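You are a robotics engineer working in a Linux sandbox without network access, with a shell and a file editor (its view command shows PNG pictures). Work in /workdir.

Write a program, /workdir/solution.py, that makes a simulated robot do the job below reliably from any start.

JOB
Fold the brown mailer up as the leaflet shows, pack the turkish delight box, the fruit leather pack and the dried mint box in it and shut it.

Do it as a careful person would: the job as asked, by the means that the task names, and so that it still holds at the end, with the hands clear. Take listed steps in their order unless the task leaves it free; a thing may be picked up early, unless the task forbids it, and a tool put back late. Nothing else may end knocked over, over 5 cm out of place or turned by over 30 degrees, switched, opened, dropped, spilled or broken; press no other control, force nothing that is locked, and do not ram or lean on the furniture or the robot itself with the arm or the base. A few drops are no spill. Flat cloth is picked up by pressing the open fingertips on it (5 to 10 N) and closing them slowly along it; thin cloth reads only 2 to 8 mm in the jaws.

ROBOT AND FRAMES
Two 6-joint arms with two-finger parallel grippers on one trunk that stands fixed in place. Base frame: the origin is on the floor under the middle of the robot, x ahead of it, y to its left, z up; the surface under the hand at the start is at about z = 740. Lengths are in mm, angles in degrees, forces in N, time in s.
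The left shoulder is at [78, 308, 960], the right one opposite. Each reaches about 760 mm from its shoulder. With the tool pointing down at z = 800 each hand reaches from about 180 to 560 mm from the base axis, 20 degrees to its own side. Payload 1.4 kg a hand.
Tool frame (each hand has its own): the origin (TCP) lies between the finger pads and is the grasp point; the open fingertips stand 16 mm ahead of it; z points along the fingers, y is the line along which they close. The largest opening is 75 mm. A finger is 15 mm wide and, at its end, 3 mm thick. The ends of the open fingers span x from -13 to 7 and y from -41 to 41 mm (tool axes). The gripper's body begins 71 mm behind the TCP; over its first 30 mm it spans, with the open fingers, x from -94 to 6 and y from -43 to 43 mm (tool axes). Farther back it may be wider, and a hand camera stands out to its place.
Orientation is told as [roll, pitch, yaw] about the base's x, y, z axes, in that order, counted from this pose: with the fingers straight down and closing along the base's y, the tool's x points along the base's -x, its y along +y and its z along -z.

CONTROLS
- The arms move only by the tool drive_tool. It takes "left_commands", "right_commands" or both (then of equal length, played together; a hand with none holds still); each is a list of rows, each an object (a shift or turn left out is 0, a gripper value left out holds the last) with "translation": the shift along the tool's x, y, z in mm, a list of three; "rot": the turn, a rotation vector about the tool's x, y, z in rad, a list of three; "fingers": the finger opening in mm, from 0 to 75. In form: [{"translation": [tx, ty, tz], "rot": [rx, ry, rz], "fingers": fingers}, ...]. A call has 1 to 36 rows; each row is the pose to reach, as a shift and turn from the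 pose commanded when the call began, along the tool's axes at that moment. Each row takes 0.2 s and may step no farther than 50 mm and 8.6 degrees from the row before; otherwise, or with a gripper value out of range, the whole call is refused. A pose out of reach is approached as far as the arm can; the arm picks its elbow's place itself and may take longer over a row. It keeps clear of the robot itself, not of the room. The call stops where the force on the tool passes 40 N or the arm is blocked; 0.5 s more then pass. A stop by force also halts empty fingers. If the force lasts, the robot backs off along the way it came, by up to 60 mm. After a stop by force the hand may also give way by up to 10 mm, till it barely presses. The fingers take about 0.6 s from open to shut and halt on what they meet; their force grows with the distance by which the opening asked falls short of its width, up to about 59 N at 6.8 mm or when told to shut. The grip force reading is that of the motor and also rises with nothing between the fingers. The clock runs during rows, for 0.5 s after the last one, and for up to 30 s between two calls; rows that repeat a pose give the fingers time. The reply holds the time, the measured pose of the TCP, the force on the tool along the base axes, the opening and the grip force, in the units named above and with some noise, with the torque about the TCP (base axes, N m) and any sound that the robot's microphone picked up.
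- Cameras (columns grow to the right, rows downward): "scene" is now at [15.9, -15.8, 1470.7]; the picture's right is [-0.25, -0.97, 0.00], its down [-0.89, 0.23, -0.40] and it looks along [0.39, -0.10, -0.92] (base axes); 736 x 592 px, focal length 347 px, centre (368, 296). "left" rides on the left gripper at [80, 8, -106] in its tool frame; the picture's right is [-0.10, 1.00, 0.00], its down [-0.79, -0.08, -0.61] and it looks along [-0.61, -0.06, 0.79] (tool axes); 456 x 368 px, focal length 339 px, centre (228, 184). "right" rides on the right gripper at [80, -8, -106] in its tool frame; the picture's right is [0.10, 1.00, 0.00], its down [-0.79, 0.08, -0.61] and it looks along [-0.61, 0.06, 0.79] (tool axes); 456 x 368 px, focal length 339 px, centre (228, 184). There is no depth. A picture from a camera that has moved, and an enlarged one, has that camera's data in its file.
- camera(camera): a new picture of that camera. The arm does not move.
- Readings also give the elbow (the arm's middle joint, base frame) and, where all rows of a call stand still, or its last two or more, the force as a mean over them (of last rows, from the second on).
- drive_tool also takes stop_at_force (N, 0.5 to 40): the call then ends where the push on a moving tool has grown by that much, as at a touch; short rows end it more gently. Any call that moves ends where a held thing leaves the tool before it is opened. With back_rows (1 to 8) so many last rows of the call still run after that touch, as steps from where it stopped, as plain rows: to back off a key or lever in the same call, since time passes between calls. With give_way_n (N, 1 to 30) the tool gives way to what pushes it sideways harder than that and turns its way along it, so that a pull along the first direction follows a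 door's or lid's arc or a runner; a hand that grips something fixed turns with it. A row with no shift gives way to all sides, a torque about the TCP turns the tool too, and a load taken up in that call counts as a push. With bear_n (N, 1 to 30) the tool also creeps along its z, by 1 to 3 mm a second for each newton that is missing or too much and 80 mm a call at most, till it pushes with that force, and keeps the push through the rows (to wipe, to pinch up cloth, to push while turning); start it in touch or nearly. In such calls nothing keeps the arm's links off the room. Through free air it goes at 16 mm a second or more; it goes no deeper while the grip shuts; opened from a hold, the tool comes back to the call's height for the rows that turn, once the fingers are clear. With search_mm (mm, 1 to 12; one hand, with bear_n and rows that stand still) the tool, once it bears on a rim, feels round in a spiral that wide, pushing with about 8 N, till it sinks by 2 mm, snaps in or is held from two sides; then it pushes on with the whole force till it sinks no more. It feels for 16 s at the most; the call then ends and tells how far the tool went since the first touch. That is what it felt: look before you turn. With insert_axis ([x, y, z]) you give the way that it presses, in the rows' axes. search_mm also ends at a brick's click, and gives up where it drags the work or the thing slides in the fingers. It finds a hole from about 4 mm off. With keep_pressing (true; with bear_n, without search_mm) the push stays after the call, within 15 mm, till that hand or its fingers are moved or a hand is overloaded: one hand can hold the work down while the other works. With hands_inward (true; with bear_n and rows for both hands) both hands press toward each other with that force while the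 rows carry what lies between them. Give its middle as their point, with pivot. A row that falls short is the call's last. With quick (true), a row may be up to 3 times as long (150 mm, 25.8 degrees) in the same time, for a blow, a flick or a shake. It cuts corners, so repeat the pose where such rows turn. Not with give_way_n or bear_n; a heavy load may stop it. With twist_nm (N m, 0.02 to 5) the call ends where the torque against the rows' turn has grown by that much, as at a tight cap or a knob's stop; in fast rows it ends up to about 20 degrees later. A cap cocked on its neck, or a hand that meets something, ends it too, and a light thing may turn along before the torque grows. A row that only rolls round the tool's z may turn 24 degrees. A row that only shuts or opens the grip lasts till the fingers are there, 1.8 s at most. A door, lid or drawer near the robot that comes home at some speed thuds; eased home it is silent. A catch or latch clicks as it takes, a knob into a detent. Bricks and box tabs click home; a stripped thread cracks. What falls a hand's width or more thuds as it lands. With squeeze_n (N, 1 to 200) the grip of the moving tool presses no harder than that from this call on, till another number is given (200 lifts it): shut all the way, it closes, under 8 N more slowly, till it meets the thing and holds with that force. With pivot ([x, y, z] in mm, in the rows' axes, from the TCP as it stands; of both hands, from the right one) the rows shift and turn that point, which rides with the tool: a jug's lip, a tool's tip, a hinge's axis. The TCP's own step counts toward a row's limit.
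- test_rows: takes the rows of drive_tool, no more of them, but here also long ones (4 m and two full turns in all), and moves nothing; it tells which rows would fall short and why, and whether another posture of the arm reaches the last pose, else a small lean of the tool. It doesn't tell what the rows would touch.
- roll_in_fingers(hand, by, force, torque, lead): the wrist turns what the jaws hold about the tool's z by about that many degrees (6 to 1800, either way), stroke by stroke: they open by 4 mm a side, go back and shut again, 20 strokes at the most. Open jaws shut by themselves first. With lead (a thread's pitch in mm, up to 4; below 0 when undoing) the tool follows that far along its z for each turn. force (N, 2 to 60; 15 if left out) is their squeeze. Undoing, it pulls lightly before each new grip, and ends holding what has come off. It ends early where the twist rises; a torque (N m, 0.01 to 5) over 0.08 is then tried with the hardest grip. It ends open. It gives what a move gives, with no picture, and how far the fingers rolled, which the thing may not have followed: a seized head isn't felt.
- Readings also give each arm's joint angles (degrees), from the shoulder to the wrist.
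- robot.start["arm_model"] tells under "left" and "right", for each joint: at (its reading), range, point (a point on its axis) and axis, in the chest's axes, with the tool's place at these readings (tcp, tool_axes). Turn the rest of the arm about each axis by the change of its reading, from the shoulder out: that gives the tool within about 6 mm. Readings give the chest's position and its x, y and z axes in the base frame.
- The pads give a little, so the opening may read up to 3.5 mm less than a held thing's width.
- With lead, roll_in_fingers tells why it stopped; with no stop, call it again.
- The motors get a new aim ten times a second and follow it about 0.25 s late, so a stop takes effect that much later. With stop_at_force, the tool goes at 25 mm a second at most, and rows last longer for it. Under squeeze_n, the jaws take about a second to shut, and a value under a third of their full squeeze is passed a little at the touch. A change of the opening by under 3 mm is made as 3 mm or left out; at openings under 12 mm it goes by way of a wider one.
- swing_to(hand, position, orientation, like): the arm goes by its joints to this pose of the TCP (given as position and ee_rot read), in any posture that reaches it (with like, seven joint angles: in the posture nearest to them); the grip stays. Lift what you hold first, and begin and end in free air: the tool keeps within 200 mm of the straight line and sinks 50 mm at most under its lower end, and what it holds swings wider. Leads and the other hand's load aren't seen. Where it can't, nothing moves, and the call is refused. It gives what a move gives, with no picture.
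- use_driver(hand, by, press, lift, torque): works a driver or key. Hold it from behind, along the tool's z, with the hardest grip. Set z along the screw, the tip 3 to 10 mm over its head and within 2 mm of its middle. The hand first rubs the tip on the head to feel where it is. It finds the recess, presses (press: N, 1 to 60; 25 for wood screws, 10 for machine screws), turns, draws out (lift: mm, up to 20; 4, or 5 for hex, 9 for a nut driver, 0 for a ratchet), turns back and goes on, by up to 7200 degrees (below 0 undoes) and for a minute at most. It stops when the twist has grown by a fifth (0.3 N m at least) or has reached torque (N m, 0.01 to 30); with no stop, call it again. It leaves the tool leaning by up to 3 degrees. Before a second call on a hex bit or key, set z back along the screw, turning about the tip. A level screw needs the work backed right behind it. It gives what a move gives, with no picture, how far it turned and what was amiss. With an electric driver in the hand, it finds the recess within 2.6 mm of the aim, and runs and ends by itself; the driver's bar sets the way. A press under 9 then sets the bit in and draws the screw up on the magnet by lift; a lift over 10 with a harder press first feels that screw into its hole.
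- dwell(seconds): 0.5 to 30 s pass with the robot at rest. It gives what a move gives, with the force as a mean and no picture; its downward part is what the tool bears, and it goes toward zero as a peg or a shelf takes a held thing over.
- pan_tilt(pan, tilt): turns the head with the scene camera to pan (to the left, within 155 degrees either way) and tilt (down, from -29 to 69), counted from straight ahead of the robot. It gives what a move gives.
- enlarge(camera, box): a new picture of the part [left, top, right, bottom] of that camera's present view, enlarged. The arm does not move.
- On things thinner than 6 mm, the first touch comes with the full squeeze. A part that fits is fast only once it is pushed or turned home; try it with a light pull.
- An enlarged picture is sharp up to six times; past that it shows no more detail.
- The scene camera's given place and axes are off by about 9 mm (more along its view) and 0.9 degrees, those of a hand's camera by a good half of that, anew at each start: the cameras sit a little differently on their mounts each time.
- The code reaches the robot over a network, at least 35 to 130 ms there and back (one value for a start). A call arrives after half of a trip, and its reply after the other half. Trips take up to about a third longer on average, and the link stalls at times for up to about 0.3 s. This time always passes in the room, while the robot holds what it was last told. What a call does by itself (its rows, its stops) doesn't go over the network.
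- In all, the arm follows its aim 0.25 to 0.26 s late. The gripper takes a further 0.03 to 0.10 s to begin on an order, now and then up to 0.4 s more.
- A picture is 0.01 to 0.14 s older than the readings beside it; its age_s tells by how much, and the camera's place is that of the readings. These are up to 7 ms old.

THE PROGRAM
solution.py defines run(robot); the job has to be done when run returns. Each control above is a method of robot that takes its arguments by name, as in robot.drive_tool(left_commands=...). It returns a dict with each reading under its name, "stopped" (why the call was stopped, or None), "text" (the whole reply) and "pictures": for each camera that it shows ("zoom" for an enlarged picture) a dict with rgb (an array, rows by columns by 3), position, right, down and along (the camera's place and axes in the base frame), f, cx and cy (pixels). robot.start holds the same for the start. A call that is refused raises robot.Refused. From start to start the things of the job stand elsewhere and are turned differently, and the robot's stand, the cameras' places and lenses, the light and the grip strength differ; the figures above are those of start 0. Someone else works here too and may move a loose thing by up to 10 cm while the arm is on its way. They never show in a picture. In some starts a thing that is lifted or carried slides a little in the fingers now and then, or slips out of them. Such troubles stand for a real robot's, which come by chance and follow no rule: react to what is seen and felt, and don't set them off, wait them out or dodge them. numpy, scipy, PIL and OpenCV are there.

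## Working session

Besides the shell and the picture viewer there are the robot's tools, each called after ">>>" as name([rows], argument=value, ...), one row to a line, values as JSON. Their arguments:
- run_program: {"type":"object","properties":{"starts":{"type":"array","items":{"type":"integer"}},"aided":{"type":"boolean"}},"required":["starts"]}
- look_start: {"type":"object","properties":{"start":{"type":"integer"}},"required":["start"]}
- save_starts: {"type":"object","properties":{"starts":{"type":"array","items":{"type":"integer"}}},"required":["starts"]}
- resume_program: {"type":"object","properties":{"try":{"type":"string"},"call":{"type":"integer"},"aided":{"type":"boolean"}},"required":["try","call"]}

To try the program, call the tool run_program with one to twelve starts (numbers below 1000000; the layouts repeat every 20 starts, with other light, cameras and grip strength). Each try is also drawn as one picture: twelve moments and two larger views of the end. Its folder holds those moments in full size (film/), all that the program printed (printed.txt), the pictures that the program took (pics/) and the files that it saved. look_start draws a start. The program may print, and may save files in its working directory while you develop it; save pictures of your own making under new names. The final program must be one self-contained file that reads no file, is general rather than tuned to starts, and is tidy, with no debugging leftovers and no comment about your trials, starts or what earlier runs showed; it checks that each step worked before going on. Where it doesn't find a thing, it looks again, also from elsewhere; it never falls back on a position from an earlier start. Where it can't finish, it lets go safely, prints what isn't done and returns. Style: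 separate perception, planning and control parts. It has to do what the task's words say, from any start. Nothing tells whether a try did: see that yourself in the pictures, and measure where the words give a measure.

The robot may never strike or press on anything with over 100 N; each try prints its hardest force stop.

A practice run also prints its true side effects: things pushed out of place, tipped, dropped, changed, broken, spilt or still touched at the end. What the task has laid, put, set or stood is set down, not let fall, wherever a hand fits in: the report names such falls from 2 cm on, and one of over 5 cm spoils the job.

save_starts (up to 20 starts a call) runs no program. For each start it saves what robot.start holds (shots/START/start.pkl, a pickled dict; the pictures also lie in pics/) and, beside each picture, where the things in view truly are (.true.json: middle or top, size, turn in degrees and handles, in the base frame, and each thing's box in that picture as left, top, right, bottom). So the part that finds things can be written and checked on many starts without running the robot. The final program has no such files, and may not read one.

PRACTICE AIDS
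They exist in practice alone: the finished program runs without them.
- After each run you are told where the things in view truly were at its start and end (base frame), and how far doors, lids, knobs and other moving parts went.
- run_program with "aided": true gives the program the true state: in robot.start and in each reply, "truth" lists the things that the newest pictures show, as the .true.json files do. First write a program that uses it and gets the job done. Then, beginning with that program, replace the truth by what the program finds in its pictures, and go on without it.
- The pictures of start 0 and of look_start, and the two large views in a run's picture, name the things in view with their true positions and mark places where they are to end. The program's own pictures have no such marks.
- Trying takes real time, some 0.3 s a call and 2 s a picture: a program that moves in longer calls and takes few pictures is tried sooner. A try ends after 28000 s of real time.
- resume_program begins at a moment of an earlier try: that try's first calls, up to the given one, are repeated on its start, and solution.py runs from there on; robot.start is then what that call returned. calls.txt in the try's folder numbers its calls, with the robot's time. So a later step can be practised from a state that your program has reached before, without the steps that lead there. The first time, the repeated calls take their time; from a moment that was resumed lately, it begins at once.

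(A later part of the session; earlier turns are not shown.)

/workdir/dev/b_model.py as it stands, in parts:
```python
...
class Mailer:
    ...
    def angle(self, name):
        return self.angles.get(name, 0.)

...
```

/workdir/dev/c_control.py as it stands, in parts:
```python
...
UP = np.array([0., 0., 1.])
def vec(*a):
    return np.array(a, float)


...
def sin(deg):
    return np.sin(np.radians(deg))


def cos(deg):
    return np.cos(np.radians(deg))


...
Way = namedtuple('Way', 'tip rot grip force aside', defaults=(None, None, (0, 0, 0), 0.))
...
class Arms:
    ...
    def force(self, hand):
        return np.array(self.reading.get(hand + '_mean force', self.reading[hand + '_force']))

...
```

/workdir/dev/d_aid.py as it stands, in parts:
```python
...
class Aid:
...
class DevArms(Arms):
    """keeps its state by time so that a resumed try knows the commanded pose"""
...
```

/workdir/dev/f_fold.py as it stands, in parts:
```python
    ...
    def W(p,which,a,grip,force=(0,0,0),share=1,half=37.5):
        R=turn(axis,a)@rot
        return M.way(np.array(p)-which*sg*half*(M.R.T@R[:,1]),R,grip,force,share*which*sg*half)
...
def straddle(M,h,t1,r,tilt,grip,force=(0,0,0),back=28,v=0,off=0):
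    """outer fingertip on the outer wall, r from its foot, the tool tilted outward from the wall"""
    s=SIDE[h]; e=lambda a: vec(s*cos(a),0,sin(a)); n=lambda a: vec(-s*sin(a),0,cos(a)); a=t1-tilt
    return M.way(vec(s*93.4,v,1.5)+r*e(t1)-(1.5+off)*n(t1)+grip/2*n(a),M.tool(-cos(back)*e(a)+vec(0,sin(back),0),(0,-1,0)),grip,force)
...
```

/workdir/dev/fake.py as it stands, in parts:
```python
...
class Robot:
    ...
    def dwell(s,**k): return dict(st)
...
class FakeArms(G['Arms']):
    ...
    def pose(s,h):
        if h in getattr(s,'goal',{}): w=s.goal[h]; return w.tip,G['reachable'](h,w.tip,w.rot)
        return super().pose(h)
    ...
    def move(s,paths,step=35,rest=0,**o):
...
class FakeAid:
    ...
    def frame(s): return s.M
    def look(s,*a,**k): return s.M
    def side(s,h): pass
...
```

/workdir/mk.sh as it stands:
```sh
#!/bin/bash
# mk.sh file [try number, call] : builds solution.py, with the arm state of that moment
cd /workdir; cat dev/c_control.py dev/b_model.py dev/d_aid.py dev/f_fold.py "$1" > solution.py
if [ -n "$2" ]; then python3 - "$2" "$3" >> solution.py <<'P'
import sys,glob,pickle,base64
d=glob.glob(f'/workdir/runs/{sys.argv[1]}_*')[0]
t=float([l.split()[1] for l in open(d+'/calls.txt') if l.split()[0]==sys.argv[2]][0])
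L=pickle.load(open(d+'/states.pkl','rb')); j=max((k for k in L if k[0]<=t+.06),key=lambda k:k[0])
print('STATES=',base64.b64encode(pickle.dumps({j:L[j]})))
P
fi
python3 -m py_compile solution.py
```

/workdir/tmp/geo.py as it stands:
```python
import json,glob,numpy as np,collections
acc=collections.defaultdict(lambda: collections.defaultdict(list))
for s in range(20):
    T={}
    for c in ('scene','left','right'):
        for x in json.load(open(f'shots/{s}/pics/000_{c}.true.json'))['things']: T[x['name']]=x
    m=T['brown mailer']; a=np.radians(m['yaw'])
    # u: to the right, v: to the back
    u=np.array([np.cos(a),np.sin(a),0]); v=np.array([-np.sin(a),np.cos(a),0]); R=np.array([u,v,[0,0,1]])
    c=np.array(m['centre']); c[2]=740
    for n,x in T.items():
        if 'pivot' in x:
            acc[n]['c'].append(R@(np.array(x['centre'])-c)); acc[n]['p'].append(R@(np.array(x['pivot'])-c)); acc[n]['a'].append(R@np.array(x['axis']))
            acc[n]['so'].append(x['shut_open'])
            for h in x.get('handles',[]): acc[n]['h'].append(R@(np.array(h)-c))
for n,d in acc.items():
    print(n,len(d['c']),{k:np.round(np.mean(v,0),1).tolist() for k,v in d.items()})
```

View /workdir/tmp/a.png

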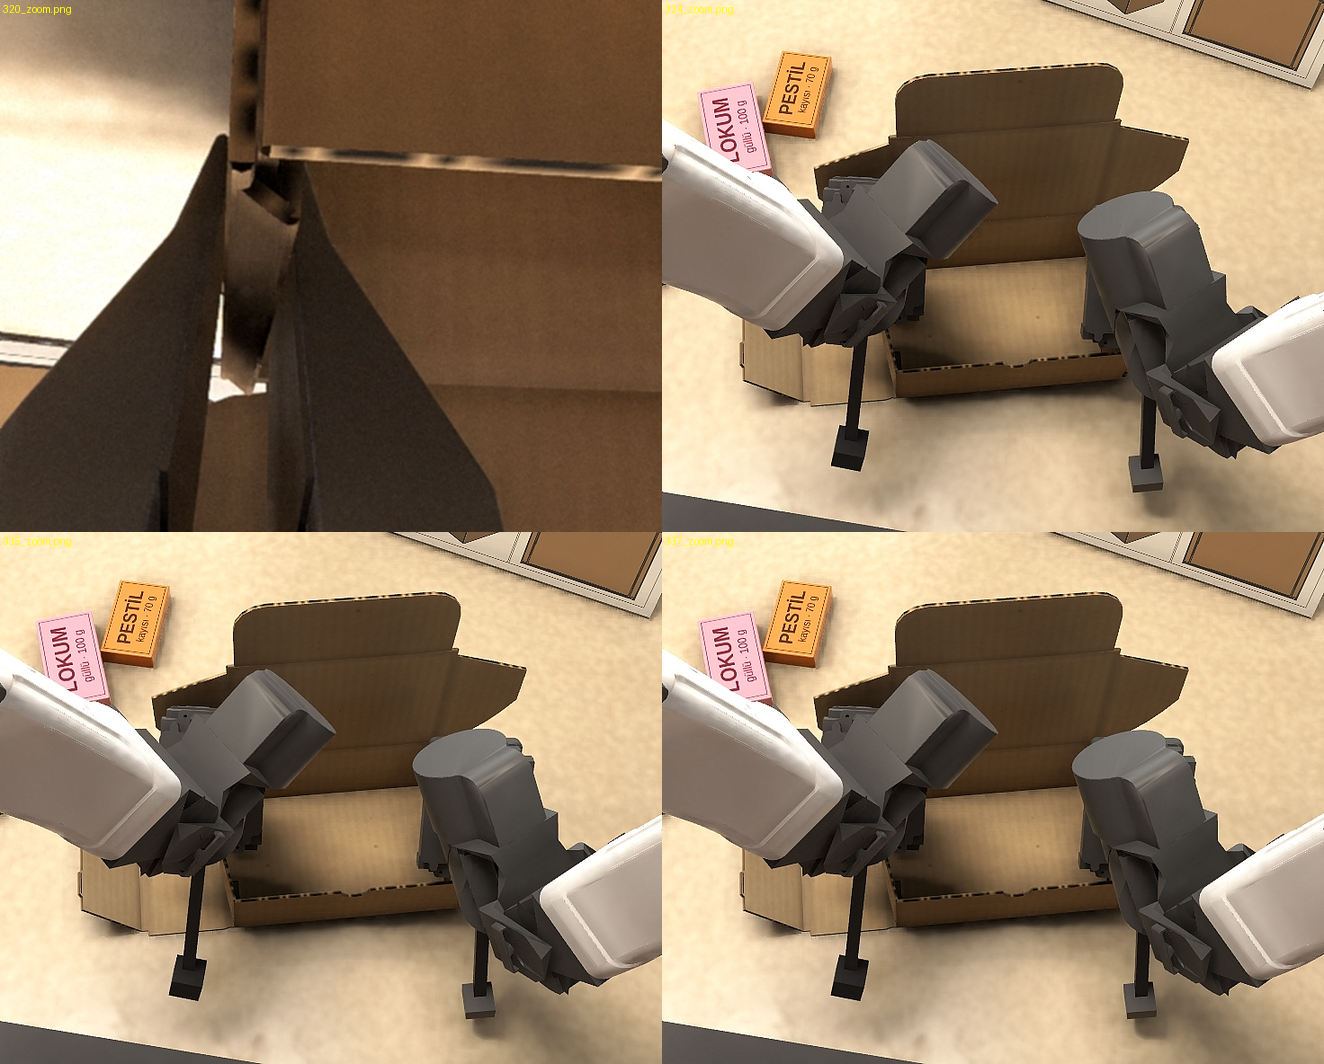

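```bash
cd /workdir; tail -20 runs/042_start7/calls.txt | head -5; cat > dev/x.py <<'E'
def run(robot):
    A=DevArms(robot); D=Aid(robot,A); M=D.frame(); h='right'; s=1; PALM=vec(6,0,-87)
    t=M.angle(h+' outer wall'); n=lambda a: vec(-s*sin(a),0,cos(a)); W=lambda *a,back=40,**k: straddle(M,h,*a,back=back,v=30,**k)
    P=W(t,50,25,54,off=8); z=M.axes@vec(s*cos(t-10),0,sin(t-10))
    A.move({h:[P._replace(tip=P.tip+90*z+30*UP),P._replace(tip=P.tip+45*z)]})
    A.move({h:[P,W(t,50,25,50)]},step=12)
    A.move({h:[W(a,50,25,50,1.2*(a-t)/40*n(a)) for a in np.linspace(t,90,6)]},step=12); D.look('up',hands=[h])
    A.move({h:[W(90,42,12,45,n(90),back=44),W(90,34,4,34,n(90)-2*UP,back=50)]},step=8); D.look('down',hands=[h])
    A.move({h:[W(90,28,0,22,-2*UP,back=54),W(90,28,0,15,-2*UP,back=54)]},step=8,rest=1); M=D.look('ten',hands=[h]); D.side(h)
    tip,rot=A.pose(h)
    for z,f in ((6,4),(10,10),(12,16),(13,22),(14,28)):
        A.move({h:[Way(tip-z*UP,rot,13,-f*UP,PALM)]},step=10,rest=2); D.look(f,hands=[h]); print('   palm',M.inv(A.tip(h)+A.pose(h)[1]@PALM),A.force(h),A.reading['right_gripper_force'])
    D.side(h)
    A.move({h:[Way(tip-z*UP,rot,0,-f*UP,PALM)]},step=10,rest=2); D.look('shut',hands=[h])
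    A.move({h:[Way(tip,rot,13),Way(tip,rot,30)]},step=15); D.look('open',hands=[h]); D.side(h)
E
./mk.sh dev/x.py 042 253;  python3 dev/fake.py 354 5 -83 "{'front wall':86,'left back ear':70,'right outer wall':46}"
```

```text
251 446.8 s drive_tool
252 449.8 s drive_tool
253 449.9 s enlarge
254 452.2 s drive_tool
255 452.3 s enlarge
move 7 run:535 TABLE 10 ('right', 'cam', 2)/3
move 8 run:535 TABLE 8 ('right', 'cam', 2)/3
move 9 run:535 TABLE 7 ('right', 'cam', 2)/3
move 10 run:535 TABLE 6 ('right', 'cam', 2)/3
move 11 run:537 TABLE 6 ('right', 'cam', 0)/1
move 12 run:538 TABLE 7 ('right', 'cam', 0)/9
dry run done
```

```bash
cd /workdir; sed -i 's/back=54/back=50/g; s/-2\*UP,back=50)\]},step=8); D/-2*UP,back=48)]},step=8); D/; s/((6,4),(10,10),(12,16),(13,22),(14,28))/((8,4),(12,10),(13,16),(14,22),(15,28))/' dev/x.py; ./mk.sh dev/x.py 042 253;  python3 dev/fake.py 354 5 -83 "{'front wall':86,'left back ear':70,'right outer wall':46}"
```

```text
dry run done
```

>>> resume_program(try="042_start7", call=253, aided=true)

```text
start 7: the program crashed; ended at 450 s after 0 calls; force stops 0; side effects: parcel left back ear is still touched; picture: runs/046_start7/film.png
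truly, at the start (base frame, mm): brown mailer middle [322.0, -32.0, 741.0], turned -76.0 degrees; turkish delight box middle [512.0, 265.0, 751.0], turned 23.0 degrees; brown mailer inside top [326.0, -31.0, 743.0], turned -76.0 degrees; fruit leather pack middle [563.0, 176.0, 749.0], turned 8.0 degrees; dried mint box middle [366.0, 329.0, 749.0], turned 113.0 degrees; brown mailer right outer wall middle [352.0, -155.0, 741.0], turned to -0.0 degrees (shut 90.0, open 0.0); brown mailer front wall middle [236.0, -53.0, 741.0], turned to 0.0 degrees (shut 90.0, open 0.0); brown mailer back wall middle [409.0, -11.0, 741.0], turned to -0.0 degrees (shut 90.0, open 0.0); brown mailer right front ear middle [265.0, -165.0, 741.0], turned to -0.0 degrees (shut 90.0, open 0.0); brown mailer right back ear middle [435.0, -123.0, 741.0], turned to 0.0 degrees (shut 90.0, open 0.0); brown mailer right wall top middle [361.0, -189.0, 741.0], turned to 0.0 degrees (shut 90.0, open 0.0); brown mailer right inner wall middle [369.0, -224.0, 741.0], turned to 0.0 degrees (shut 90.0, open 0.0); brown mailer left outer wall middle [293.0, 90.0, 741.0], turned to -0.0 degrees (shut 90.0, open 0.0); brown mailer left inner wall middle [276.0, 159.0, 741.0], turned to 0.0 degrees (shut 90.0, open 0.0); brown mailer left front ear middle [210.0, 59.0, 741.0], turned to -0.0 degrees (shut 90.0, open 0.0); brown mailer left back ear middle [380.0, 100.0, 741.0], turned to 0.0 degrees (shut 90.0, open 0.0)
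truly, at the end (base frame, mm): brown mailer middle [354.0, 5.0, 742.0], turned -83.0 degrees; turkish delight box middle [511.0, 266.0, 751.0], turned 23.0 degrees; brown mailer inside top [358.0, 6.0, 743.0], turned -83.0 degrees; fruit leather pack middle [568.0, 221.0, 749.0], turned 1.0 degrees; dried mint box middle [366.0, 329.0, 749.0], turned 113.0 degrees; brown mailer left back ear middle [377.0, 100.0, 775.0], turned to 86.7 degrees (shut 90.0, open 0.0); brown mailer left front ear middle [309.0, 94.0, 774.0], turned to 82.4 degrees (shut 90.0, open 0.0); brown mailer left outer wall middle [339.0, 130.0, 742.0], turned to 0.2 degrees (shut 90.0, open 0.0); brown mailer left wall top middle [334.0, 166.0, 742.0], turned to 3.1 degrees (shut 90.0, open 0.0); brown mailer left lid wing middle [408.0, 119.0, 861.0], turned to 1.3 degrees (shut 90.0, open 0.0); brown mailer left inner wall middle [331.0, 189.0, 767.0], turned to 48.2 degrees (shut 90.0, open 0.0); brown mailer back wall middle [413.0, 12.0, 774.0], turned to 84.5 degrees (shut 90.0, open 0.0); brown mailer front wall middle [296.0, -2.0, 774.0], turned to 86.7 degrees (shut 90.0, open 0.0); brown mailer lid middle [421.0, 13.0, 861.0], turned to -0.3 degrees (shut 90.0, open 0.0); brown mailer right inner wall middle [368.0, -115.0, 816.0], turned to 85.0 degrees (shut 90.0, open 0.0); brown mailer right wall top middle [371.0, -135.0, 790.0], turned to 4.2 degrees (shut 90.0, open 0.0)
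truly, parts that move: brown mailer right outer wall turns from 90 (shut) to 0 (open) degrees: -0 at the start, -0 to 87.6 on the way, 45.9 at the end; brown mailer front wall turns from 90 (shut) to 0 (open) degrees: 0 at the start, 0 to 89.2 on the way, 86.7 at the end; brown mailer back wall turns from 90 (shut) to 0 (open) degrees: -0 at the start, -0.1 to 84.5 on the way, 84.5 at the end; brown mailer right front ear turns from 90 (shut) to 0 (open) degrees: -0 at the start, -0 to 89.3 on the way, 85.9 at the end; brown mailer right back ear turns from 90 (shut) to 0 (open) degrees: 0 at the start, 0 to 149.9 on the way, 87.7 at the end; brown mailer right wall top turns from 90 (shut) to 0 (open) degrees: 0 at the start, 0 to 12.7 on the way, 4.2 at the end; brown mailer right inner wall turns from 90 (shut) to 0 (open) degrees: 0 at the start, 0 to 147.6 on the way, 85 at the end; brown mailer left outer wall turns from 90 (shut) to 0 (open) degrees: -0 at the start, -0 to 0.6 on the way, 0.2 at the end
state 449.8 449.9 1.3
Traceback (most recent call last):
  File "solution.py", line 528, in run
    A.move({h:[P._replace(tip=P.tip+90*z+30*UP),P._replace(tip=P.tip+45*z)]})
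    ~~~~~~^^^^^^^^^^^^^^^^^^^^^^^^^^^^^^^^^^^^^^^^^^^^^^^^^^^^^^^^^^^^^^^^^^^
  File "solution.py", line 199, in move
    aims = {hand: self._aims(hand, self._steps(hand, path, step)) for hand, path in paths.items()}
                  ~~~~~~~~~~^^^^^^^^^^^^^^^^^^^^^^^^^^^^^^^^^^^^^
  File "solution.py", line 185, in _aims
    q = inverse(hand, way.tip, reachable(hand, way.tip, way.rot))
                               ~~~~~~~~~^^^^^^^^^^^^^^^^^^^^^^^^
  File "solution.py", line 118, in reachable
    raise Failure('a place is out of reach of the %s hand: %s' % (hand, np.round(tip)))
<run_path>.Failure: a place is out of reach of the right hand: [ 389. -222.  820.]
```

```bash
cd /workdir; sed -i "s/t=M.angle(h+' outer wall');/t=46;/" dev/x.py; ./mk.sh dev/x.py 042 253
```

```text
(no output)
```

>>> resume_program(try="042_start7", call=253, aided=true)

```text
start 7: the program crashed; ended at 463 s after 13 calls; force stops 0; side effects: parcel left back ear is still touched; parcel right side is still touched; parcel right inner is still touched; picture: runs/047_start7/film.png
truly, at the start (base frame, mm): brown mailer middle [322.0, -32.0, 741.0], turned -76.0 degrees; turkish delight box middle [512.0, 265.0, 751.0], turned 23.0 degrees; brown mailer inside top [326.0, -31.0, 743.0], turned -76.0 degrees; fruit leather pack middle [563.0, 176.0, 749.0], turned 8.0 degrees; dried mint box middle [366.0, 329.0, 749.0], turned 113.0 degrees; brown mailer right outer wall middle [352.0, -155.0, 741.0], turned to -0.0 degrees (shut 90.0, open 0.0); brown mailer front wall middle [236.0, -53.0, 741.0], turned to 0.0 degrees (shut 90.0, open 0.0); brown mailer back wall middle [409.0, -11.0, 741.0], turned to -0.0 degrees (shut 90.0, open 0.0); brown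 mailer right front ear middle [265.0, -165.0, 741.0], turned to -0.0 degrees (shut 90.0, open 0.0); brown mailer right back ear middle [435.0, -123.0, 741.0], turned to 0.0 degrees (shut 90.0, open 0.0); brown mailer right wall top middle [361.0, -189.0, 741.0], turned to 0.0 degrees (shut 90.0, open 0.0); brown mailer right inner wall middle [369.0, -224.0, 741.0], turned to 0.0 degrees (shut 90.0, open 0.0); brown mailer left outer wall middle [293.0, 90.0, 741.0], turned to -0.0 degrees (shut 90.0, open 0.0); brown mailer left inner wall middle [276.0, 159.0, 741.0], turned to 0.0 degrees (shut 90.0, open 0.0); brown mailer left front ear middle [210.0, 59.0, 741.0], turned to -0.0 degrees (shut 90.0, open 0.0); brown mailer left back ear middle [380.0, 100.0, 741.0], turned to 0.0 degrees (shut 90.0, open 0.0)
truly, at the end (base frame, mm): brown mailer middle [356.0, 6.0, 742.0], turned -82.0 degrees; turkish delight box middle [511.0, 266.0, 751.0], turned 23.0 degrees; brown mailer inside top [360.0, 7.0, 743.0], turned -82.0 degrees; fruit leather pack middle [568.0, 221.0, 749.0], turned 1.0 degrees; dried mint box middle [366.0, 329.0, 749.0], turned 113.0 degrees; brown mailer right inner wall middle [367.0, -77.0, 780.0], turned to 123.6 degrees (shut 90.0, open 0.0); brown mailer right outer wall middle [368.0, -86.0, 775.0], turned to 90.4 degrees (shut 90.0, open 0.0); brown mailer left back ear middle [378.0, 102.0, 775.0], turned to 86.6 degrees (shut 90.0, open 0.0); brown mailer right wall top middle [368.0, -83.0, 809.0], turned to 49.5 degrees (shut 90.0, open 0.0); brown mailer right front ear middle [335.0, -87.0, 774.0], turned to 90.0 degrees (shut 90.0, open 0.0); brown mailer left front ear middle [310.0, 94.0, 774.0], turned to 82.4 degrees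 (shut 90.0, open 0.0); brown mailer left outer wall middle [339.0, 131.0, 742.0], turned to 0.2 degrees (shut 90.0, open 0.0); brown mailer left wall top middle [334.0, 167.0, 742.0], turned to 3.1 degrees (shut 90.0, open 0.0); brown mailer left lid wing middle [408.0, 121.0, 862.0], turned to 1.3 degrees (shut 90.0, open 0.0); brown mailer left inner wall middle [331.0, 190.0, 767.0], turned to 48.2 degrees (shut 90.0, open 0.0); brown mailer right lid wing middle [436.0, -90.0, 862.0], turned to 1.1 degrees (shut 90.0, open 0.0)
truly, parts that move: brown mailer right outer wall turns from 90 (shut) to 0 (open) degrees: -0 at the start, -0 to 90.4 on the way, 90.4 at the end; brown mailer front wall turns from 90 (shut) to 0 (open) degrees: 0 at the start, 0 to 86.7 on the way, 86.7 at the end; brown mailer back wall turns from 90 (shut) to 0 (open) degrees: -0 at the start, -0 to 84.7 on the way, 84.7 at the end; brown mailer right front ear turns from 90 (shut) to 0 (open) degrees: -0 at the start, -0 to 90 on the way, 90 at the end; brown mailer right back ear turns from 90 (shut) to 0 (open) degrees: 0 at the start, 0 to 89.6 on the way, 89.6 at the end; brown mailer right wall top turns from 90 (shut) to 0 (open) degrees: 0 at the start, 0 to 49.5 on the way, 49.5 at the end; brown mailer right inner wall turns from 90 (shut) to 0 (open) degrees: 0 at the start, 0 to 133.7 on the way, 123.6 at the end; brown mailer left outer wall turns from 90 (shut) to 0 (open) degrees: -0 at the start, -0 to 0.2 on the way, 0.2 at the end
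state 449.8 449.9 1.3
[up] lbe=87 lfe=82 liw=48 llw=1 lwt=3 rfe=90 riw=90 rlw=1 row=90 rwt=4 | [354.0, 5.0, 742.0] -83.0 0 | r:[70.1 31.  65.7] e[-2.1  1.   3.7] w50.0 F[-1.6  0.5 -1.2]
[down] B=85 lbe=87 lfe=82 llw=1 lwt=3 rfe=89 riw=134 rlw=1 row=89 rwt=9 | [354.0, 6.0, 741.0] -83.0 0 | r:[75.2 30.  38.8] e[-3.8  0.2  2.2] w34.3 F[-0.6  0.8 -3.6]
[ten] B=85 lbe=87 lfe=82 llw=1 lwt=3 rfe=90 riw=129 rlw=1 row=90 rwt=38 | [354.0, 7.0, 742.0] -83.0 0 | r:[85.6 30.8 36.4] e[-3.8  1.   6.9] w15.9 F[-0.1  3.8 -6.6]
[4] lbe=86 lfe=82 liw=48 llw=1 lwt=3 rfe=90 riw=126 rlw=1 row=90 rwt=46 | [355.0, 7.0, 741.0] -82.0 0 | r:[85.6 28.9 34.9] e[-0.4  0.7  6.5] w13.5 F[ -1.8   4.4 -12.1]
   palm [ 86.6 -40.7  83.9] [-3.6 -2.7  9.8] 6.5
!!! stopped in row 1 (right hand): the held thing left the tool; the commanded pose is now the measured one ["right joints allow a turn about the tool's z of: [90.0, -150.0]", 'stopped in row 1 (right hand): the held thing left the tool; the commanded pose is now the measured one']
Traceback (most recent call last):
  File "solution.py", line 535, in run
    A.move({h:[Way(tip-z*UP,rot,13,-f*UP,PALM)]},step=10,rest=2); D.look(f,hands=[h]); print('   palm',M.inv(A.tip(h)+A.pose(h)[1]@PALM),A.force(h),A.reading['right_gripper_force'])
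    ~~~~~~^^^^^^^^^^^^^^^^^^^^^^^^^^^^^^^^^^^^^^^^^^^^^^^^^^^^^^
  File "solution.py", line 213, in move
    self.after(ends)
    ~~~~~~~~~~^^^^^^
  File "solution.py", line 341, in after
    super().after(ends)
    ~~~~~~~~~~~~~^^^^^^
  File "solution.py", line 222, in after
    raise Failure('stopped')
<run_path>.Failure: stopped
```

```bash
cd /workdir; cat > dev/x.py <<'E'
def run(robot):
    A=DevArms(robot); D=Aid(robot,A); M=D.frame(); h='right'; s=1; PALM=vec(6,0,-87)
    t=46; n=lambda a: vec(-s*sin(a),0,cos(a)); W=lambda *a,back=40,**k: straddle(M,h,*a,back=back,v=32,**k)
    P=W(t,50,25,54,off=8); z=M.axes@vec(s*cos(t-10),0,sin(t-10))
    A.move({h:[P._replace(tip=P.tip+90*z+30*UP),P._replace(tip=P.tip+45*z)]})
    A.move({h:[P,W(t,50,25,50)]},step=12)
    A.move({h:[W(a,50,25,50,1.2*(a-t)/40*n(a)) for a in np.linspace(t,90,6)]},step=12)
    A.move({h:[W(90,42,12,45,n(90),back=44),W(90,30,2,38,-2*UP,back=50)]},step=8); D.look('down',hands=[h])
    for r,f in ((22,4),(17,8),(14,14),(12,20),(11,26)):
        A.move({h:[W(90,r,0,36,-f*UP,back=50)._replace(aside=PALM)]},step=10,rest=2); D.look(f,hands=[h]); print('   palm',M.inv(A.tip(h)+A.pose(h)[1]@PALM),A.force(h),A.reading['right_gripper_force'])
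    D.side(h)
    for g in (22,14,0):
        A.move({h:[W(90,r,0,max(g,10),-f*UP,back=50)._replace(aside=PALM,grip=g)]},step=10,rest=2); D.look(('g',g),hands=[h])
    D.side(h)
    tip,rot=A.pose(h); A.move({h:[Way(tip,rot,0),Way(tip+5*UP,rot,30)]},step=15); D.look('open',hands=[h]); D.side(h)
E
./mk.sh dev/x.py 042 253;  python3 dev/fake.py 354 5 -83 "{'front wall':86,'left back ear':70,'right outer wall':46}"
```

```text
dry run done
```

>>> resume_program(try="042_start7", call=253, aided=true)

```text
start 7: the program crashed; ended at 467 s after 15 calls; force stops 1, the hardest at 42 N; side effects: parcel left back ear is still touched; parcel right side is still touched; parcel right inner is still touched; picture: runs/048_start7/film.png
truly, at the start (base frame, mm): brown mailer middle [322.0, -32.0, 741.0], turned -76.0 degrees; turkish delight box middle [512.0, 265.0, 751.0], turned 23.0 degrees; brown mailer inside top [326.0, -31.0, 743.0], turned -76.0 degrees; fruit leather pack middle [563.0, 176.0, 749.0], turned 8.0 degrees; dried mint box middle [366.0, 329.0, 749.0], turned 113.0 degrees; brown mailer right outer wall middle [352.0, -155.0, 741.0], turned to -0.0 degrees (shut 90.0, open 0.0); brown mailer front wall middle [236.0, -53.0, 741.0], turned to 0.0 degrees (shut 90.0, open 0.0); brown mailer back wall middle [409.0, -11.0, 741.0], turned to -0.0 degrees (shut 90.0, open 0.0); brown mailer right front ear middle [265.0, -165.0, 741.0], turned to -0.0 degrees (shut 90.0, open 0.0); brown mailer right back ear middle [435.0, -123.0, 741.0], turned to 0.0 degrees (shut 90.0, open 0.0); brown mailer right wall top middle [361.0, -189.0, 741.0], turned to 0.0 degrees (shut 90.0, open 0.0); brown mailer right inner wall middle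 [369.0, -224.0, 741.0], turned to 0.0 degrees (shut 90.0, open 0.0); brown mailer left outer wall middle [293.0, 90.0, 741.0], turned to -0.0 degrees (shut 90.0, open 0.0); brown mailer left inner wall middle [276.0, 159.0, 741.0], turned to 0.0 degrees (shut 90.0, open 0.0); brown mailer left front ear middle [210.0, 59.0, 741.0], turned to -0.0 degrees (shut 90.0, open 0.0); brown mailer left back ear middle [380.0, 100.0, 741.0], turned to 0.0 degrees (shut 90.0, open 0.0)
truly, at the end (base frame, mm): brown mailer middle [357.0, 5.0, 742.0], turned -82.0 degrees; turkish delight box middle [511.0, 266.0, 751.0], turned 23.0 degrees; brown mailer inside top [361.0, 5.0, 743.0], turned -82.0 degrees; fruit leather pack middle [568.0, 221.0, 749.0], turned 1.0 degrees; dried mint box middle [366.0, 329.0, 749.0], turned 113.0 degrees; brown mailer left back ear middle [377.0, 101.0, 775.0], turned to 85.6 degrees (shut 90.0, open 0.0); brown mailer right inner wall middle [367.0, -69.0, 787.0], turned to 136.7 degrees (shut 90.0, open 0.0); brown mailer right outer wall middle [370.0, -88.0, 774.0], turned to 89.9 degrees (shut 90.0, open 0.0); brown mailer right wall top middle [370.0, -87.0, 810.0], turned to 9.7 degrees (shut 90.0, open 0.0); brown mailer right front ear middle [337.0, -89.0, 774.0], turned to 89.6 degrees (shut 90.0, open 0.0); brown mailer left front ear middle [310.0, 92.0, 774.0], turned to 82.4 degrees (shut 90.0, open 0.0); brown mailer left outer wall middle [338.0, 129.0, 742.0], turned to 0.2 degrees (shut 90.0, open 0.0); brown mailer left wall top middle [333.0, 165.0, 742.0], turned to 3.1 degrees (shut 90.0, open 0.0); brown mailer back wall middle [416.0, 13.0, 774.0], turned to 84.6 degrees (shut 90.0, open 0.0); brown mailer left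 lid wing middle [408.0, 119.0, 861.0], turned to 1.3 degrees (shut 90.0, open 0.0); brown mailer left inner wall middle [330.0, 188.0, 767.0], turned to 48.2 degrees (shut 90.0, open 0.0)
truly, parts that move: brown mailer right outer wall turns from 90 (shut) to 0 (open) degrees: -0 at the start, -0 to 90.4 on the way, 89.9 at the end; brown mailer front wall turns from 90 (shut) to 0 (open) degrees: 0 at the start, 0 to 86.7 on the way, 86.3 at the end; brown mailer back wall turns from 90 (shut) to 0 (open) degrees: -0 at the start, -0 to 84.6 on the way, 84.6 at the end; brown mailer right front ear turns from 90 (shut) to 0 (open) degrees: -0 at the start, -0 to 90 on the way, 89.6 at the end; brown mailer right back ear turns from 90 (shut) to 0 (open) degrees: 0 at the start, 0 to 89.7 on the way, 89.5 at the end; brown mailer right wall top turns from 90 (shut) to 0 (open) degrees: 0 at the start, 0 to 14.3 on the way, 9.7 at the end; brown mailer right inner wall turns from 90 (shut) to 0 (open) degrees: 0 at the start, 0 to 138.2 on the way, 136.7 at the end; brown mailer left outer wall turns from 90 (shut) to 0 (open) degrees: -0 at the start, -0 to 0.2 on the way, 0.2 at the end
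state 449.8 449.9 1.3
[down] B=85 lbe=87 lfe=82 liw=48 llw=1 lwt=3 rfe=90 riw=137 row=90 rwt=10 | [354.0, 6.0, 741.0] -83.0 0 | r:[74.9 28.8 30.2] e[-2.  -3.1 -2. ] w37.3 F[ 0.5  0.6 -2.1]
[4] B=85 lbe=87 lfe=82 liw=48 llw=1 lwt=3 riw=138 rlw=1 row=90 rwt=12 | [354.0, 6.0, 741.0] -83.0 0 | r:[77.9 29.4 28. ] e[ 0.  -2.5  4.5] w37.5 F[ -1.2   4.8 -10. ]
   palm [ 76.7 -41.   79.3] [-5.  -3.  10.9] 1.7
[8] B=85 lbe=86 lfe=82 liw=48 llw=1 lwt=3 riw=138 rlw=1 row=90 rwt=13 | [354.0, 6.0, 741.0] -83.0 0 | r:[78.2 29.9 27.6] e[ 0.3 -2.   9.1] w37.5 F[ -3.3   9.1 -21. ]
   palm [ 76.3 -41.   78.3] [-7.6 -3.2 19.7] 1.5
[14] B=85 F=86 lbe=86 lfe=82 liw=48 llw=1 lwt=3 riw=137 rlw=1 rwt=14 | [354.0, 6.0, 741.0] -82.0 0 | r:[79.1 28.6 27. ] e[ 0.7 -1.9 11.5] w37.5 F[ -4.6  11.9 -32.8]
   palm [ 76.3 -41.5  76.8] [-10.8  -2.6  28.7] 1.5
[20] B=85 F=86 lbe=86 lfe=82 liw=48 llw=1 lwt=3 riw=137 rlw=1 rwt=14 | [354.0, 6.0, 741.0] -82.0 0 | r:[80.2 26.5 22.8] e[ 1.7 -4.   9.3] w37.5 F[ -4.4  12.2 -38.8]
   palm [ 76.9 -43.1  73.2] [-9.6 -3.  32.7] 1.9
!!! stopped in row 4 (right hand): the force on the tool passed its limit at 42 N (the readings are from after the stop); the commanded pose is now the measured one ["right joints allow a turn about the tool's z of: [90.0, -150.0]", 'stops so far: 1, the hardest at 42 N', 'stopped in row 4 (right hand): the force on the tool passed its limit at 42 N (the readings are from after the stop); the commanded pose is now the measured one']
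Traceback (most recent call last):
  File "solution.py", line 533, in run
    A.move({h:[W(90,r,0,36,-f*UP,back=50)._replace(aside=PALM)]},step=10,rest=2); D.look(f,hands=[h]); print('   palm',M.inv(A.tip(h)+A.pose(h)[1]@PALM),A.force(h),A.reading['right_gripper_force'])
    ~~~~~~^^^^^^^^^^^^^^^^^^^^^^^^^^^^^^^^^^^^^^^^^^^^^^^^^^^^^^^^^^^^^^^^^^^^^^
  File "solution.py", line 213, in move
    self.after(ends)
    ~~~~~~~~~~^^^^^^
  File "solution.py", line 341, in after
    super().after(ends)
    ~~~~~~~~~~~~~^^^^^^
  File "solution.py", line 222, in after
    raise Failure('stopped')
<run_path>.Failure: stopped
```

```bash
cd /workdir; cat > dev/x.py <<'E'
def run(robot):
    A=DevArms(robot); D=Aid(robot,A); M=D.frame(); h='right'; s=1; PALM=vec(6,0,-87)
    def L(t): D.look(t,hands=[h]); print('   palm',M.inv(A.tip(h)+A.pose(h)[1]@PALM),A.force(h),A.reading['right_gripper_force'])
    L('start'); tip,rot=A.pose(h); y=M.axes[:,0]
    for g in (37,28,20,14,0):
        try: A.move({h:[Way(tip+y*(37-max(g,10))/2-2*UP,rot,g,-20*UP,PALM)]},step=10,rest=3)
        except Failure: pass
        L(g)
    D.side(h)
    tip,rot=A.pose(h); A.move({h:[Way(tip,rot,0),Way(tip+5*UP,rot,30)]},step=15); D.look('open',hands=[h]); D.side(h)
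E
tail -12 runs/048_start7/calls.txt; ./mk.sh dev/x.py 048 261
```

```text
257 459.1 s drive_tool
258 459.2 s camera
259 459.4 s enlarge
260 460.6 s drive_tool
261 460.7 s enlarge
262 462.1 s drive_tool
263 462.2 s enlarge
264 463.8 s drive_tool
265 463.9 s enlarge
266 465.6 s drive_tool
267 465.6 s enlarge
268 466.9 s drive_tool
```

>>> resume_program(try="048_start7", call=261, aided=true)

```text
start 7: the program ran to its end; ended at 474 s after 16 calls; force stops 0; side effects: parcel left back ear is still touched; parcel right inner is still touched; picture: runs/049_start7/film.png
truly, at the start (base frame, mm): brown mailer middle [322.0, -32.0, 741.0], turned -76.0 degrees; turkish delight box middle [512.0, 265.0, 751.0], turned 23.0 degrees; brown mailer inside top [326.0, -31.0, 743.0], turned -76.0 degrees; fruit leather pack middle [563.0, 176.0, 749.0], turned 8.0 degrees; dried mint box middle [366.0, 329.0, 749.0], turned 113.0 degrees; brown mailer right outer wall middle [352.0, -155.0, 741.0], turned to -0.0 degrees (shut 90.0, open 0.0); brown mailer front wall middle [236.0, -53.0, 741.0], turned to 0.0 degrees (shut 90.0, open 0.0); brown mailer back wall middle [409.0, -11.0, 741.0], turned to -0.0 degrees (shut 90.0, open 0.0); brown mailer right front ear middle [265.0, -165.0, 741.0], turned to -0.0 degrees (shut 90.0, open 0.0); brown mailer right back ear middle [435.0, -123.0, 741.0], turned to 0.0 degrees (shut 90.0, open 0.0); brown mailer right wall top middle [361.0, -189.0, 741.0], turned to 0.0 degrees (shut 90.0, open 0.0); brown mailer right inner wall middle [369.0, -224.0, 741.0], turned to 0.0 degrees (shut 90.0, open 0.0); brown mailer left outer wall middle [293.0, 90.0, 741.0], turned to -0.0 degrees (shut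 90.0, open 0.0); brown mailer left inner wall middle [276.0, 159.0, 741.0], turned to 0.0 degrees (shut 90.0, open 0.0); brown mailer left front ear middle [210.0, 59.0, 741.0], turned to -0.0 degrees (shut 90.0, open 0.0); brown mailer left back ear middle [380.0, 100.0, 741.0], turned to 0.0 degrees (shut 90.0, open 0.0)
truly, at the end (base frame, mm): brown mailer middle [354.0, 5.0, 742.0], turned -83.0 degrees; turkish delight box middle [511.0, 266.0, 751.0], turned 23.0 degrees; brown mailer inside top [358.0, 6.0, 743.0], turned -83.0 degrees; fruit leather pack middle [568.0, 221.0, 749.0], turned 1.0 degrees; dried mint box middle [366.0, 329.0, 749.0], turned 113.0 degrees; brown mailer right inner wall middle [364.0, -72.0, 782.0], turned to 118.8 degrees (shut 90.0, open 0.0); brown mailer right outer wall middle [366.0, -88.0, 774.0], turned to 89.3 degrees (shut 90.0, open 0.0); brown mailer left back ear middle [377.0, 100.0, 775.0], turned to 86.6 degrees (shut 90.0, open 0.0); brown mailer right wall top middle [366.0, -86.0, 809.0], turned to 40.8 degrees (shut 90.0, open 0.0); brown mailer right front ear middle [332.0, -88.0, 774.0], turned to 89.4 degrees (shut 90.0, open 0.0); brown mailer left front ear middle [309.0, 94.0, 774.0], turned to 82.4 degrees (shut 90.0, open 0.0); brown mailer left outer wall middle [338.0, 130.0, 742.0], turned to 0.2 degrees (shut 90.0, open 0.0); brown mailer left wall top middle [333.0, 166.0, 742.0], turned to 3.1 degrees (shut 90.0, open 0.0); brown mailer left lid wing middle [408.0, 119.0, 861.0], turned to 1.3 degrees (shut 90.0, open 0.0); brown mailer back wall middle [413.0, 13.0, 774.0], turned to 84.6 degrees (shut 90.0, open 0.0); brown mailer left inner wall middle [331.0, 189.0, 767.0], turned to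 48.2 degrees (shut 90.0, open 0.0)
truly, parts that move: brown mailer right outer wall turns from 90 (shut) to 0 (open) degrees: -0 at the start, -0 to 90.4 on the way, 89.3 at the end; brown mailer front wall turns from 90 (shut) to 0 (open) degrees: 0 at the start, 0 to 86.7 on the way, 86.7 at the end; brown mailer back wall turns from 90 (shut) to 0 (open) degrees: -0 at the start, -0 to 84.7 on the way, 84.6 at the end; brown mailer right front ear turns from 90 (shut) to 0 (open) degrees: -0 at the start, -0 to 90 on the way, 89.4 at the end; brown mailer right back ear turns from 90 (shut) to 0 (open) degrees: 0 at the start, 0 to 89.9 on the way, 89.9 at the end; brown mailer right wall top turns from 90 (shut) to 0 (open) degrees: 0 at the start, 0 to 57.8 on the way, 40.8 at the end; brown mailer right inner wall turns from 90 (shut) to 0 (open) degrees: 0 at the start, 0 to 138.2 on the way, 118.8 at the end; brown mailer left outer wall turns from 90 (shut) to 0 (open) degrees: -0 at the start, -0 to 0.2 on the way, 0.2 at the end
state 460.6 460.7 0.2
[start] B=85 lbe=87 lfe=82 liw=48 llw=1 lwt=3 riw=138 rlw=1 row=90 rwt=12 | [354.0, 6.0, 741.0] -83.0 0 | r:[78.  29.6 28. ] e[ 0.1 -2.3  4.5] w37.5 F[ -1.2   4.8 -10. ]
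   palm [ 77.7 -40.9  79.3] [-4.  -3.1  9.6] 1.8
[37] B=85 lbe=87 lfe=82 liw=48 llw=1 lwt=3 riw=138 rlw=1 row=90 rwt=12 | [354.0, 6.0, 741.0] -83.0 0 | r:[78.  26.5 25.4] e[ 0.  -3.1 -0.6] w37.3 F[ -0.9   2.7 -24. ]
   palm [ 77.9 -43.7  77.2] [ 0.3  1.  17.1] 0.7
[28] B=85 lbe=87 lfe=82 liw=48 llw=1 lwt=3 riw=134 rlw=1 row=90 rwt=23 | [354.0, 6.0, 741.0] -83.0 0 | r:[81.1 27.2 26. ] e[-1.3 -2.4  0. ] w28.6 F[ -1.2   3.  -25.9]
   palm [ 81.8 -43.4  77.2] [-0.9  1.1 18.3] 1.2
[20] B=85 lbe=87 lfe=82 liw=48 llw=1 lwt=3 riw=130 rlw=1 row=90 rwt=33 | [354.0, 6.0, 741.0] -83.0 0 | r:[83.7 26.7 25.4] e[-2.7 -2.9 -0.6] w20.5 F[  0.2   1.7 -22.7]
   palm [ 84.8 -43.7  76.8] [-0.5  2.5 15.6] 5.0
!!! stopped in row 3 (right hand): the held thing left the tool; the commanded pose is now the measured one ["right joints allow a turn about the tool's z of: [90.0, -150.0]", 'stopped in row 3 (right hand): the held thing left the tool; the commanded pose is now the measured one']
[14] B=85 lbe=87 lfe=82 liw=48 llw=1 lwt=3 rfe=90 riw=124 row=90 rwt=50 | [356.0, 6.0, 742.0] -83.0 0 | r:[85.9 29.8 29.3] e[0. 0. 0.] w13.0 F[0. 0. 0.]
   palm [ 86.9 -39.9  78.9] [-0.4  3.1 13.5] 4.3
[0] B=85 lbe=87 lfe=82 liw=48 llw=1 lwt=3 rfe=90 riw=122 row=90 rwt=58 | [354.0, 6.0, 742.0] -83.0 0 | r:[89.3 27.3 23.4] e[-2.2 -2.3 -2.6] w8.4 F[ -0.1   1.1 -21.6]
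   palm [ 90.  -42.8  75.3] [-1.6  1.9 14.4] 40.5
[open] B=85 lbe=87 lfe=82 liw=48 llw=1 lwt=3 rfe=89 riw=119 row=89 rwt=41 | [354.0, 5.0, 742.0] -83.0 0 | r:[81.6 28.1 29.8] e[-6.7  0.7  1.4] w30.5 F[0.8 0.5 0.5]
```

```bash
cd /workdir; cat > dev/x.py <<'E'
def run(robot):
    A=DevArms(robot); D=Aid(robot,A); h='right'
    D.look('start',P=(60,-60,40),half=70,hands=[h]); robot.camera(camera='right'); robot.camera(camera='left')
E
./mk.sh dev/x.py 048 263
```

```text
(no output)
```

>>> resume_program(try="048_start7", call=263, aided=true)

```text
start 7: the program ran to its end; ended at 463 s after 4 calls; force stops 0; side effects: parcel left back ear is still touched; parcel right inner is still touched; parcel right roll is still touched; picture: runs/050_start7/film.png
truly, at the start (base frame, mm): brown mailer middle [322.0, -32.0, 741.0], turned -76.0 degrees; turkish delight box middle [512.0, 265.0, 751.0], turned 23.0 degrees; brown mailer inside top [326.0, -31.0, 743.0], turned -76.0 degrees; fruit leather pack middle [563.0, 176.0, 749.0], turned 8.0 degrees; dried mint box middle [366.0, 329.0, 749.0], turned 113.0 degrees; brown mailer right outer wall middle [352.0, -155.0, 741.0], turned to -0.0 degrees (shut 90.0, open 0.0); brown mailer front wall middle [236.0, -53.0, 741.0], turned to 0.0 degrees (shut 90.0, open 0.0); brown mailer back wall middle [409.0, -11.0, 741.0], turned to -0.0 degrees (shut 90.0, open 0.0); brown mailer right front ear middle [265.0, -165.0, 741.0], turned to -0.0 degrees (shut 90.0, open 0.0); brown mailer right back ear middle [435.0, -123.0, 741.0], turned to 0.0 degrees (shut 90.0, open 0.0); brown mailer right wall top middle [361.0, -189.0, 741.0], turned to 0.0 degrees (shut 90.0, open 0.0);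 brown mailer right inner wall middle [369.0, -224.0, 741.0], turned to 0.0 degrees (shut 90.0, open 0.0); brown mailer left outer wall middle [293.0, 90.0, 741.0], turned to -0.0 degrees (shut 90.0, open 0.0); brown mailer left inner wall middle [276.0, 159.0, 741.0], turned to 0.0 degrees (shut 90.0, open 0.0); brown mailer left front ear middle [210.0, 59.0, 741.0], turned to -0.0 degrees (shut 90.0, open 0.0); brown mailer left back ear middle [380.0, 100.0, 741.0], turned to 0.0 degrees (shut 90.0, open 0.0)
truly, at the end (base frame, mm): brown mailer middle [354.0, 6.0, 741.0], turned -83.0 degrees; turkish delight box middle [511.0, 266.0, 751.0], turned 23.0 degrees; brown mailer inside top [358.0, 6.0, 743.0], turned -83.0 degrees; fruit leather pack middle [568.0, 221.0, 749.0], turned 1.0 degrees; dried mint box middle [366.0, 329.0, 749.0], turned 113.0 degrees; brown mailer left back ear middle [376.0, 101.0, 775.0], turned to 86.5 degrees (shut 90.0, open 0.0); brown mailer right inner wall middle [364.0, -69.0, 785.0], turned to 137.5 degrees (shut 90.0, open 0.0); brown mailer right outer wall middle [366.0, -86.0, 774.0], turned to 90.4 degrees (shut 90.0, open 0.0); brown mailer right wall top middle [366.0, -85.0, 810.0], turned to 13.3 degrees (shut 90.0, open 0.0); brown mailer right front ear middle [332.0, -87.0, 774.0], turned to 90.1 degrees (shut 90.0, open 0.0); brown mailer left front ear middle [309.0, 94.0, 774.0], turned to 82.4 degrees (shut 90.0, open 0.0); brown mailer left outer wall middle [338.0, 131.0, 742.0], turned to 0.2 degrees (shut 90.0, open 0.0); brown mailer left wall top middle [333.0, 166.0, 742.0], turned to 3.1 degrees (shut 90.0, open 0.0); brown mailer left lid wing middle [407.0, 120.0, 861.0], turned to 1.3 degrees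 (shut 90.0, open 0.0); brown mailer back wall middle [413.0, 14.0, 774.0], turned to 84.6 degrees (shut 90.0, open 0.0); brown mailer left inner wall middle [330.0, 189.0, 767.0], turned to 48.2 degrees (shut 90.0, open 0.0)
truly, parts that move: brown mailer right outer wall turns from 90 (shut) to 0 (open) degrees: -0 at the start, -0 to 90.4 on the way, 90.4 at the end; brown mailer front wall turns from 90 (shut) to 0 (open) degrees: 0 at the start, 0 to 0 on the way, 0 at the end; brown mailer back wall turns from 90 (shut) to 0 (open) degrees: -0 at the start, -0 to 84.6 on the way, 84.6 at the end; brown mailer right front ear turns from 90 (shut) to 0 (open) degrees: -0 at the start, -0 to 90.1 on the way, 90.1 at the end; brown mailer right back ear turns from 90 (shut) to 0 (open) degrees: 0 at the start, 0 to 0 on the way, 0 at the end; brown mailer right wall top turns from 90 (shut) to 0 (open) degrees: 0 at the start, 0 to 13.3 on the way, 13.3 at the end; brown mailer right inner wall turns from 90 (shut) to 0 (open) degrees: 0 at the start, 0 to 138.2 on the way, 137.5 at the end; brown mailer left outer wall turns from 90 (shut) to 0 (open) degrees: -0 at the start, -0 to 0.2 on the way, 0.2 at the end
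state 462.1 462.2 0.3
[start] B=85 lbe=86 lfe=82 liw=48 llw=1 lwt=3 rfe=90 riw=138 row=90 rwt=13 | [354.0, 6.0, 741.0] -83.0 0 | r:[78.5 30.1 27.6] e[ 0.6 -1.7  9.1] w37.5 F[ -3.4   9.  -21. ]
```

```bash
cd /workdir; tail -17 runs/049_start7/calls.txt; cat > dev/x.py <<'E'
def run(robot):
    A=DevArms(robot); D=Aid(robot,A); M=D.frame(); h='right'; s=1; PALM=vec(6,0,-87)
    def L(t): D.look(t,hands=[h]); print('   palm',M.inv(A.tip(h)+A.pose(h)[1]@PALM),A.force(h),A.reading['right_gripper_force'])
    tip,rot=A.goal[h][:2]; tip=A.tip(h); y=M.axes[:,0]
    for g,f in ((0,20),(16,20),(16,26),(16,31),(16,35),(12,35)):
        try: A.move({h:[Way(tip-2*UP-y*max(0,g-9)/2,rot,g,-f*UP,PALM)]},step=10,rest=3); robot.dwell(seconds=2)
        except Failure: pass
        L((g,f))
    D.side(h)
E
./mk.sh dev/x.py 049 273
```

```text
261 460.7 s enlarge
262 460.8 s camera
263 460.9 s enlarge
264 463.3 s drive_tool
265 463.4 s enlarge
266 464.9 s drive_tool
267 465.1 s enlarge
268 466.5 s drive_tool
269 466.6 s enlarge
270 468.2 s drive_tool
271 468.3 s enlarge
272 471.1 s drive_tool
273 471.2 s enlarge
274 471.3 s enlarge
275 473.5 s drive_tool
276 473.6 s enlarge
277 473.7 s enlarge
```

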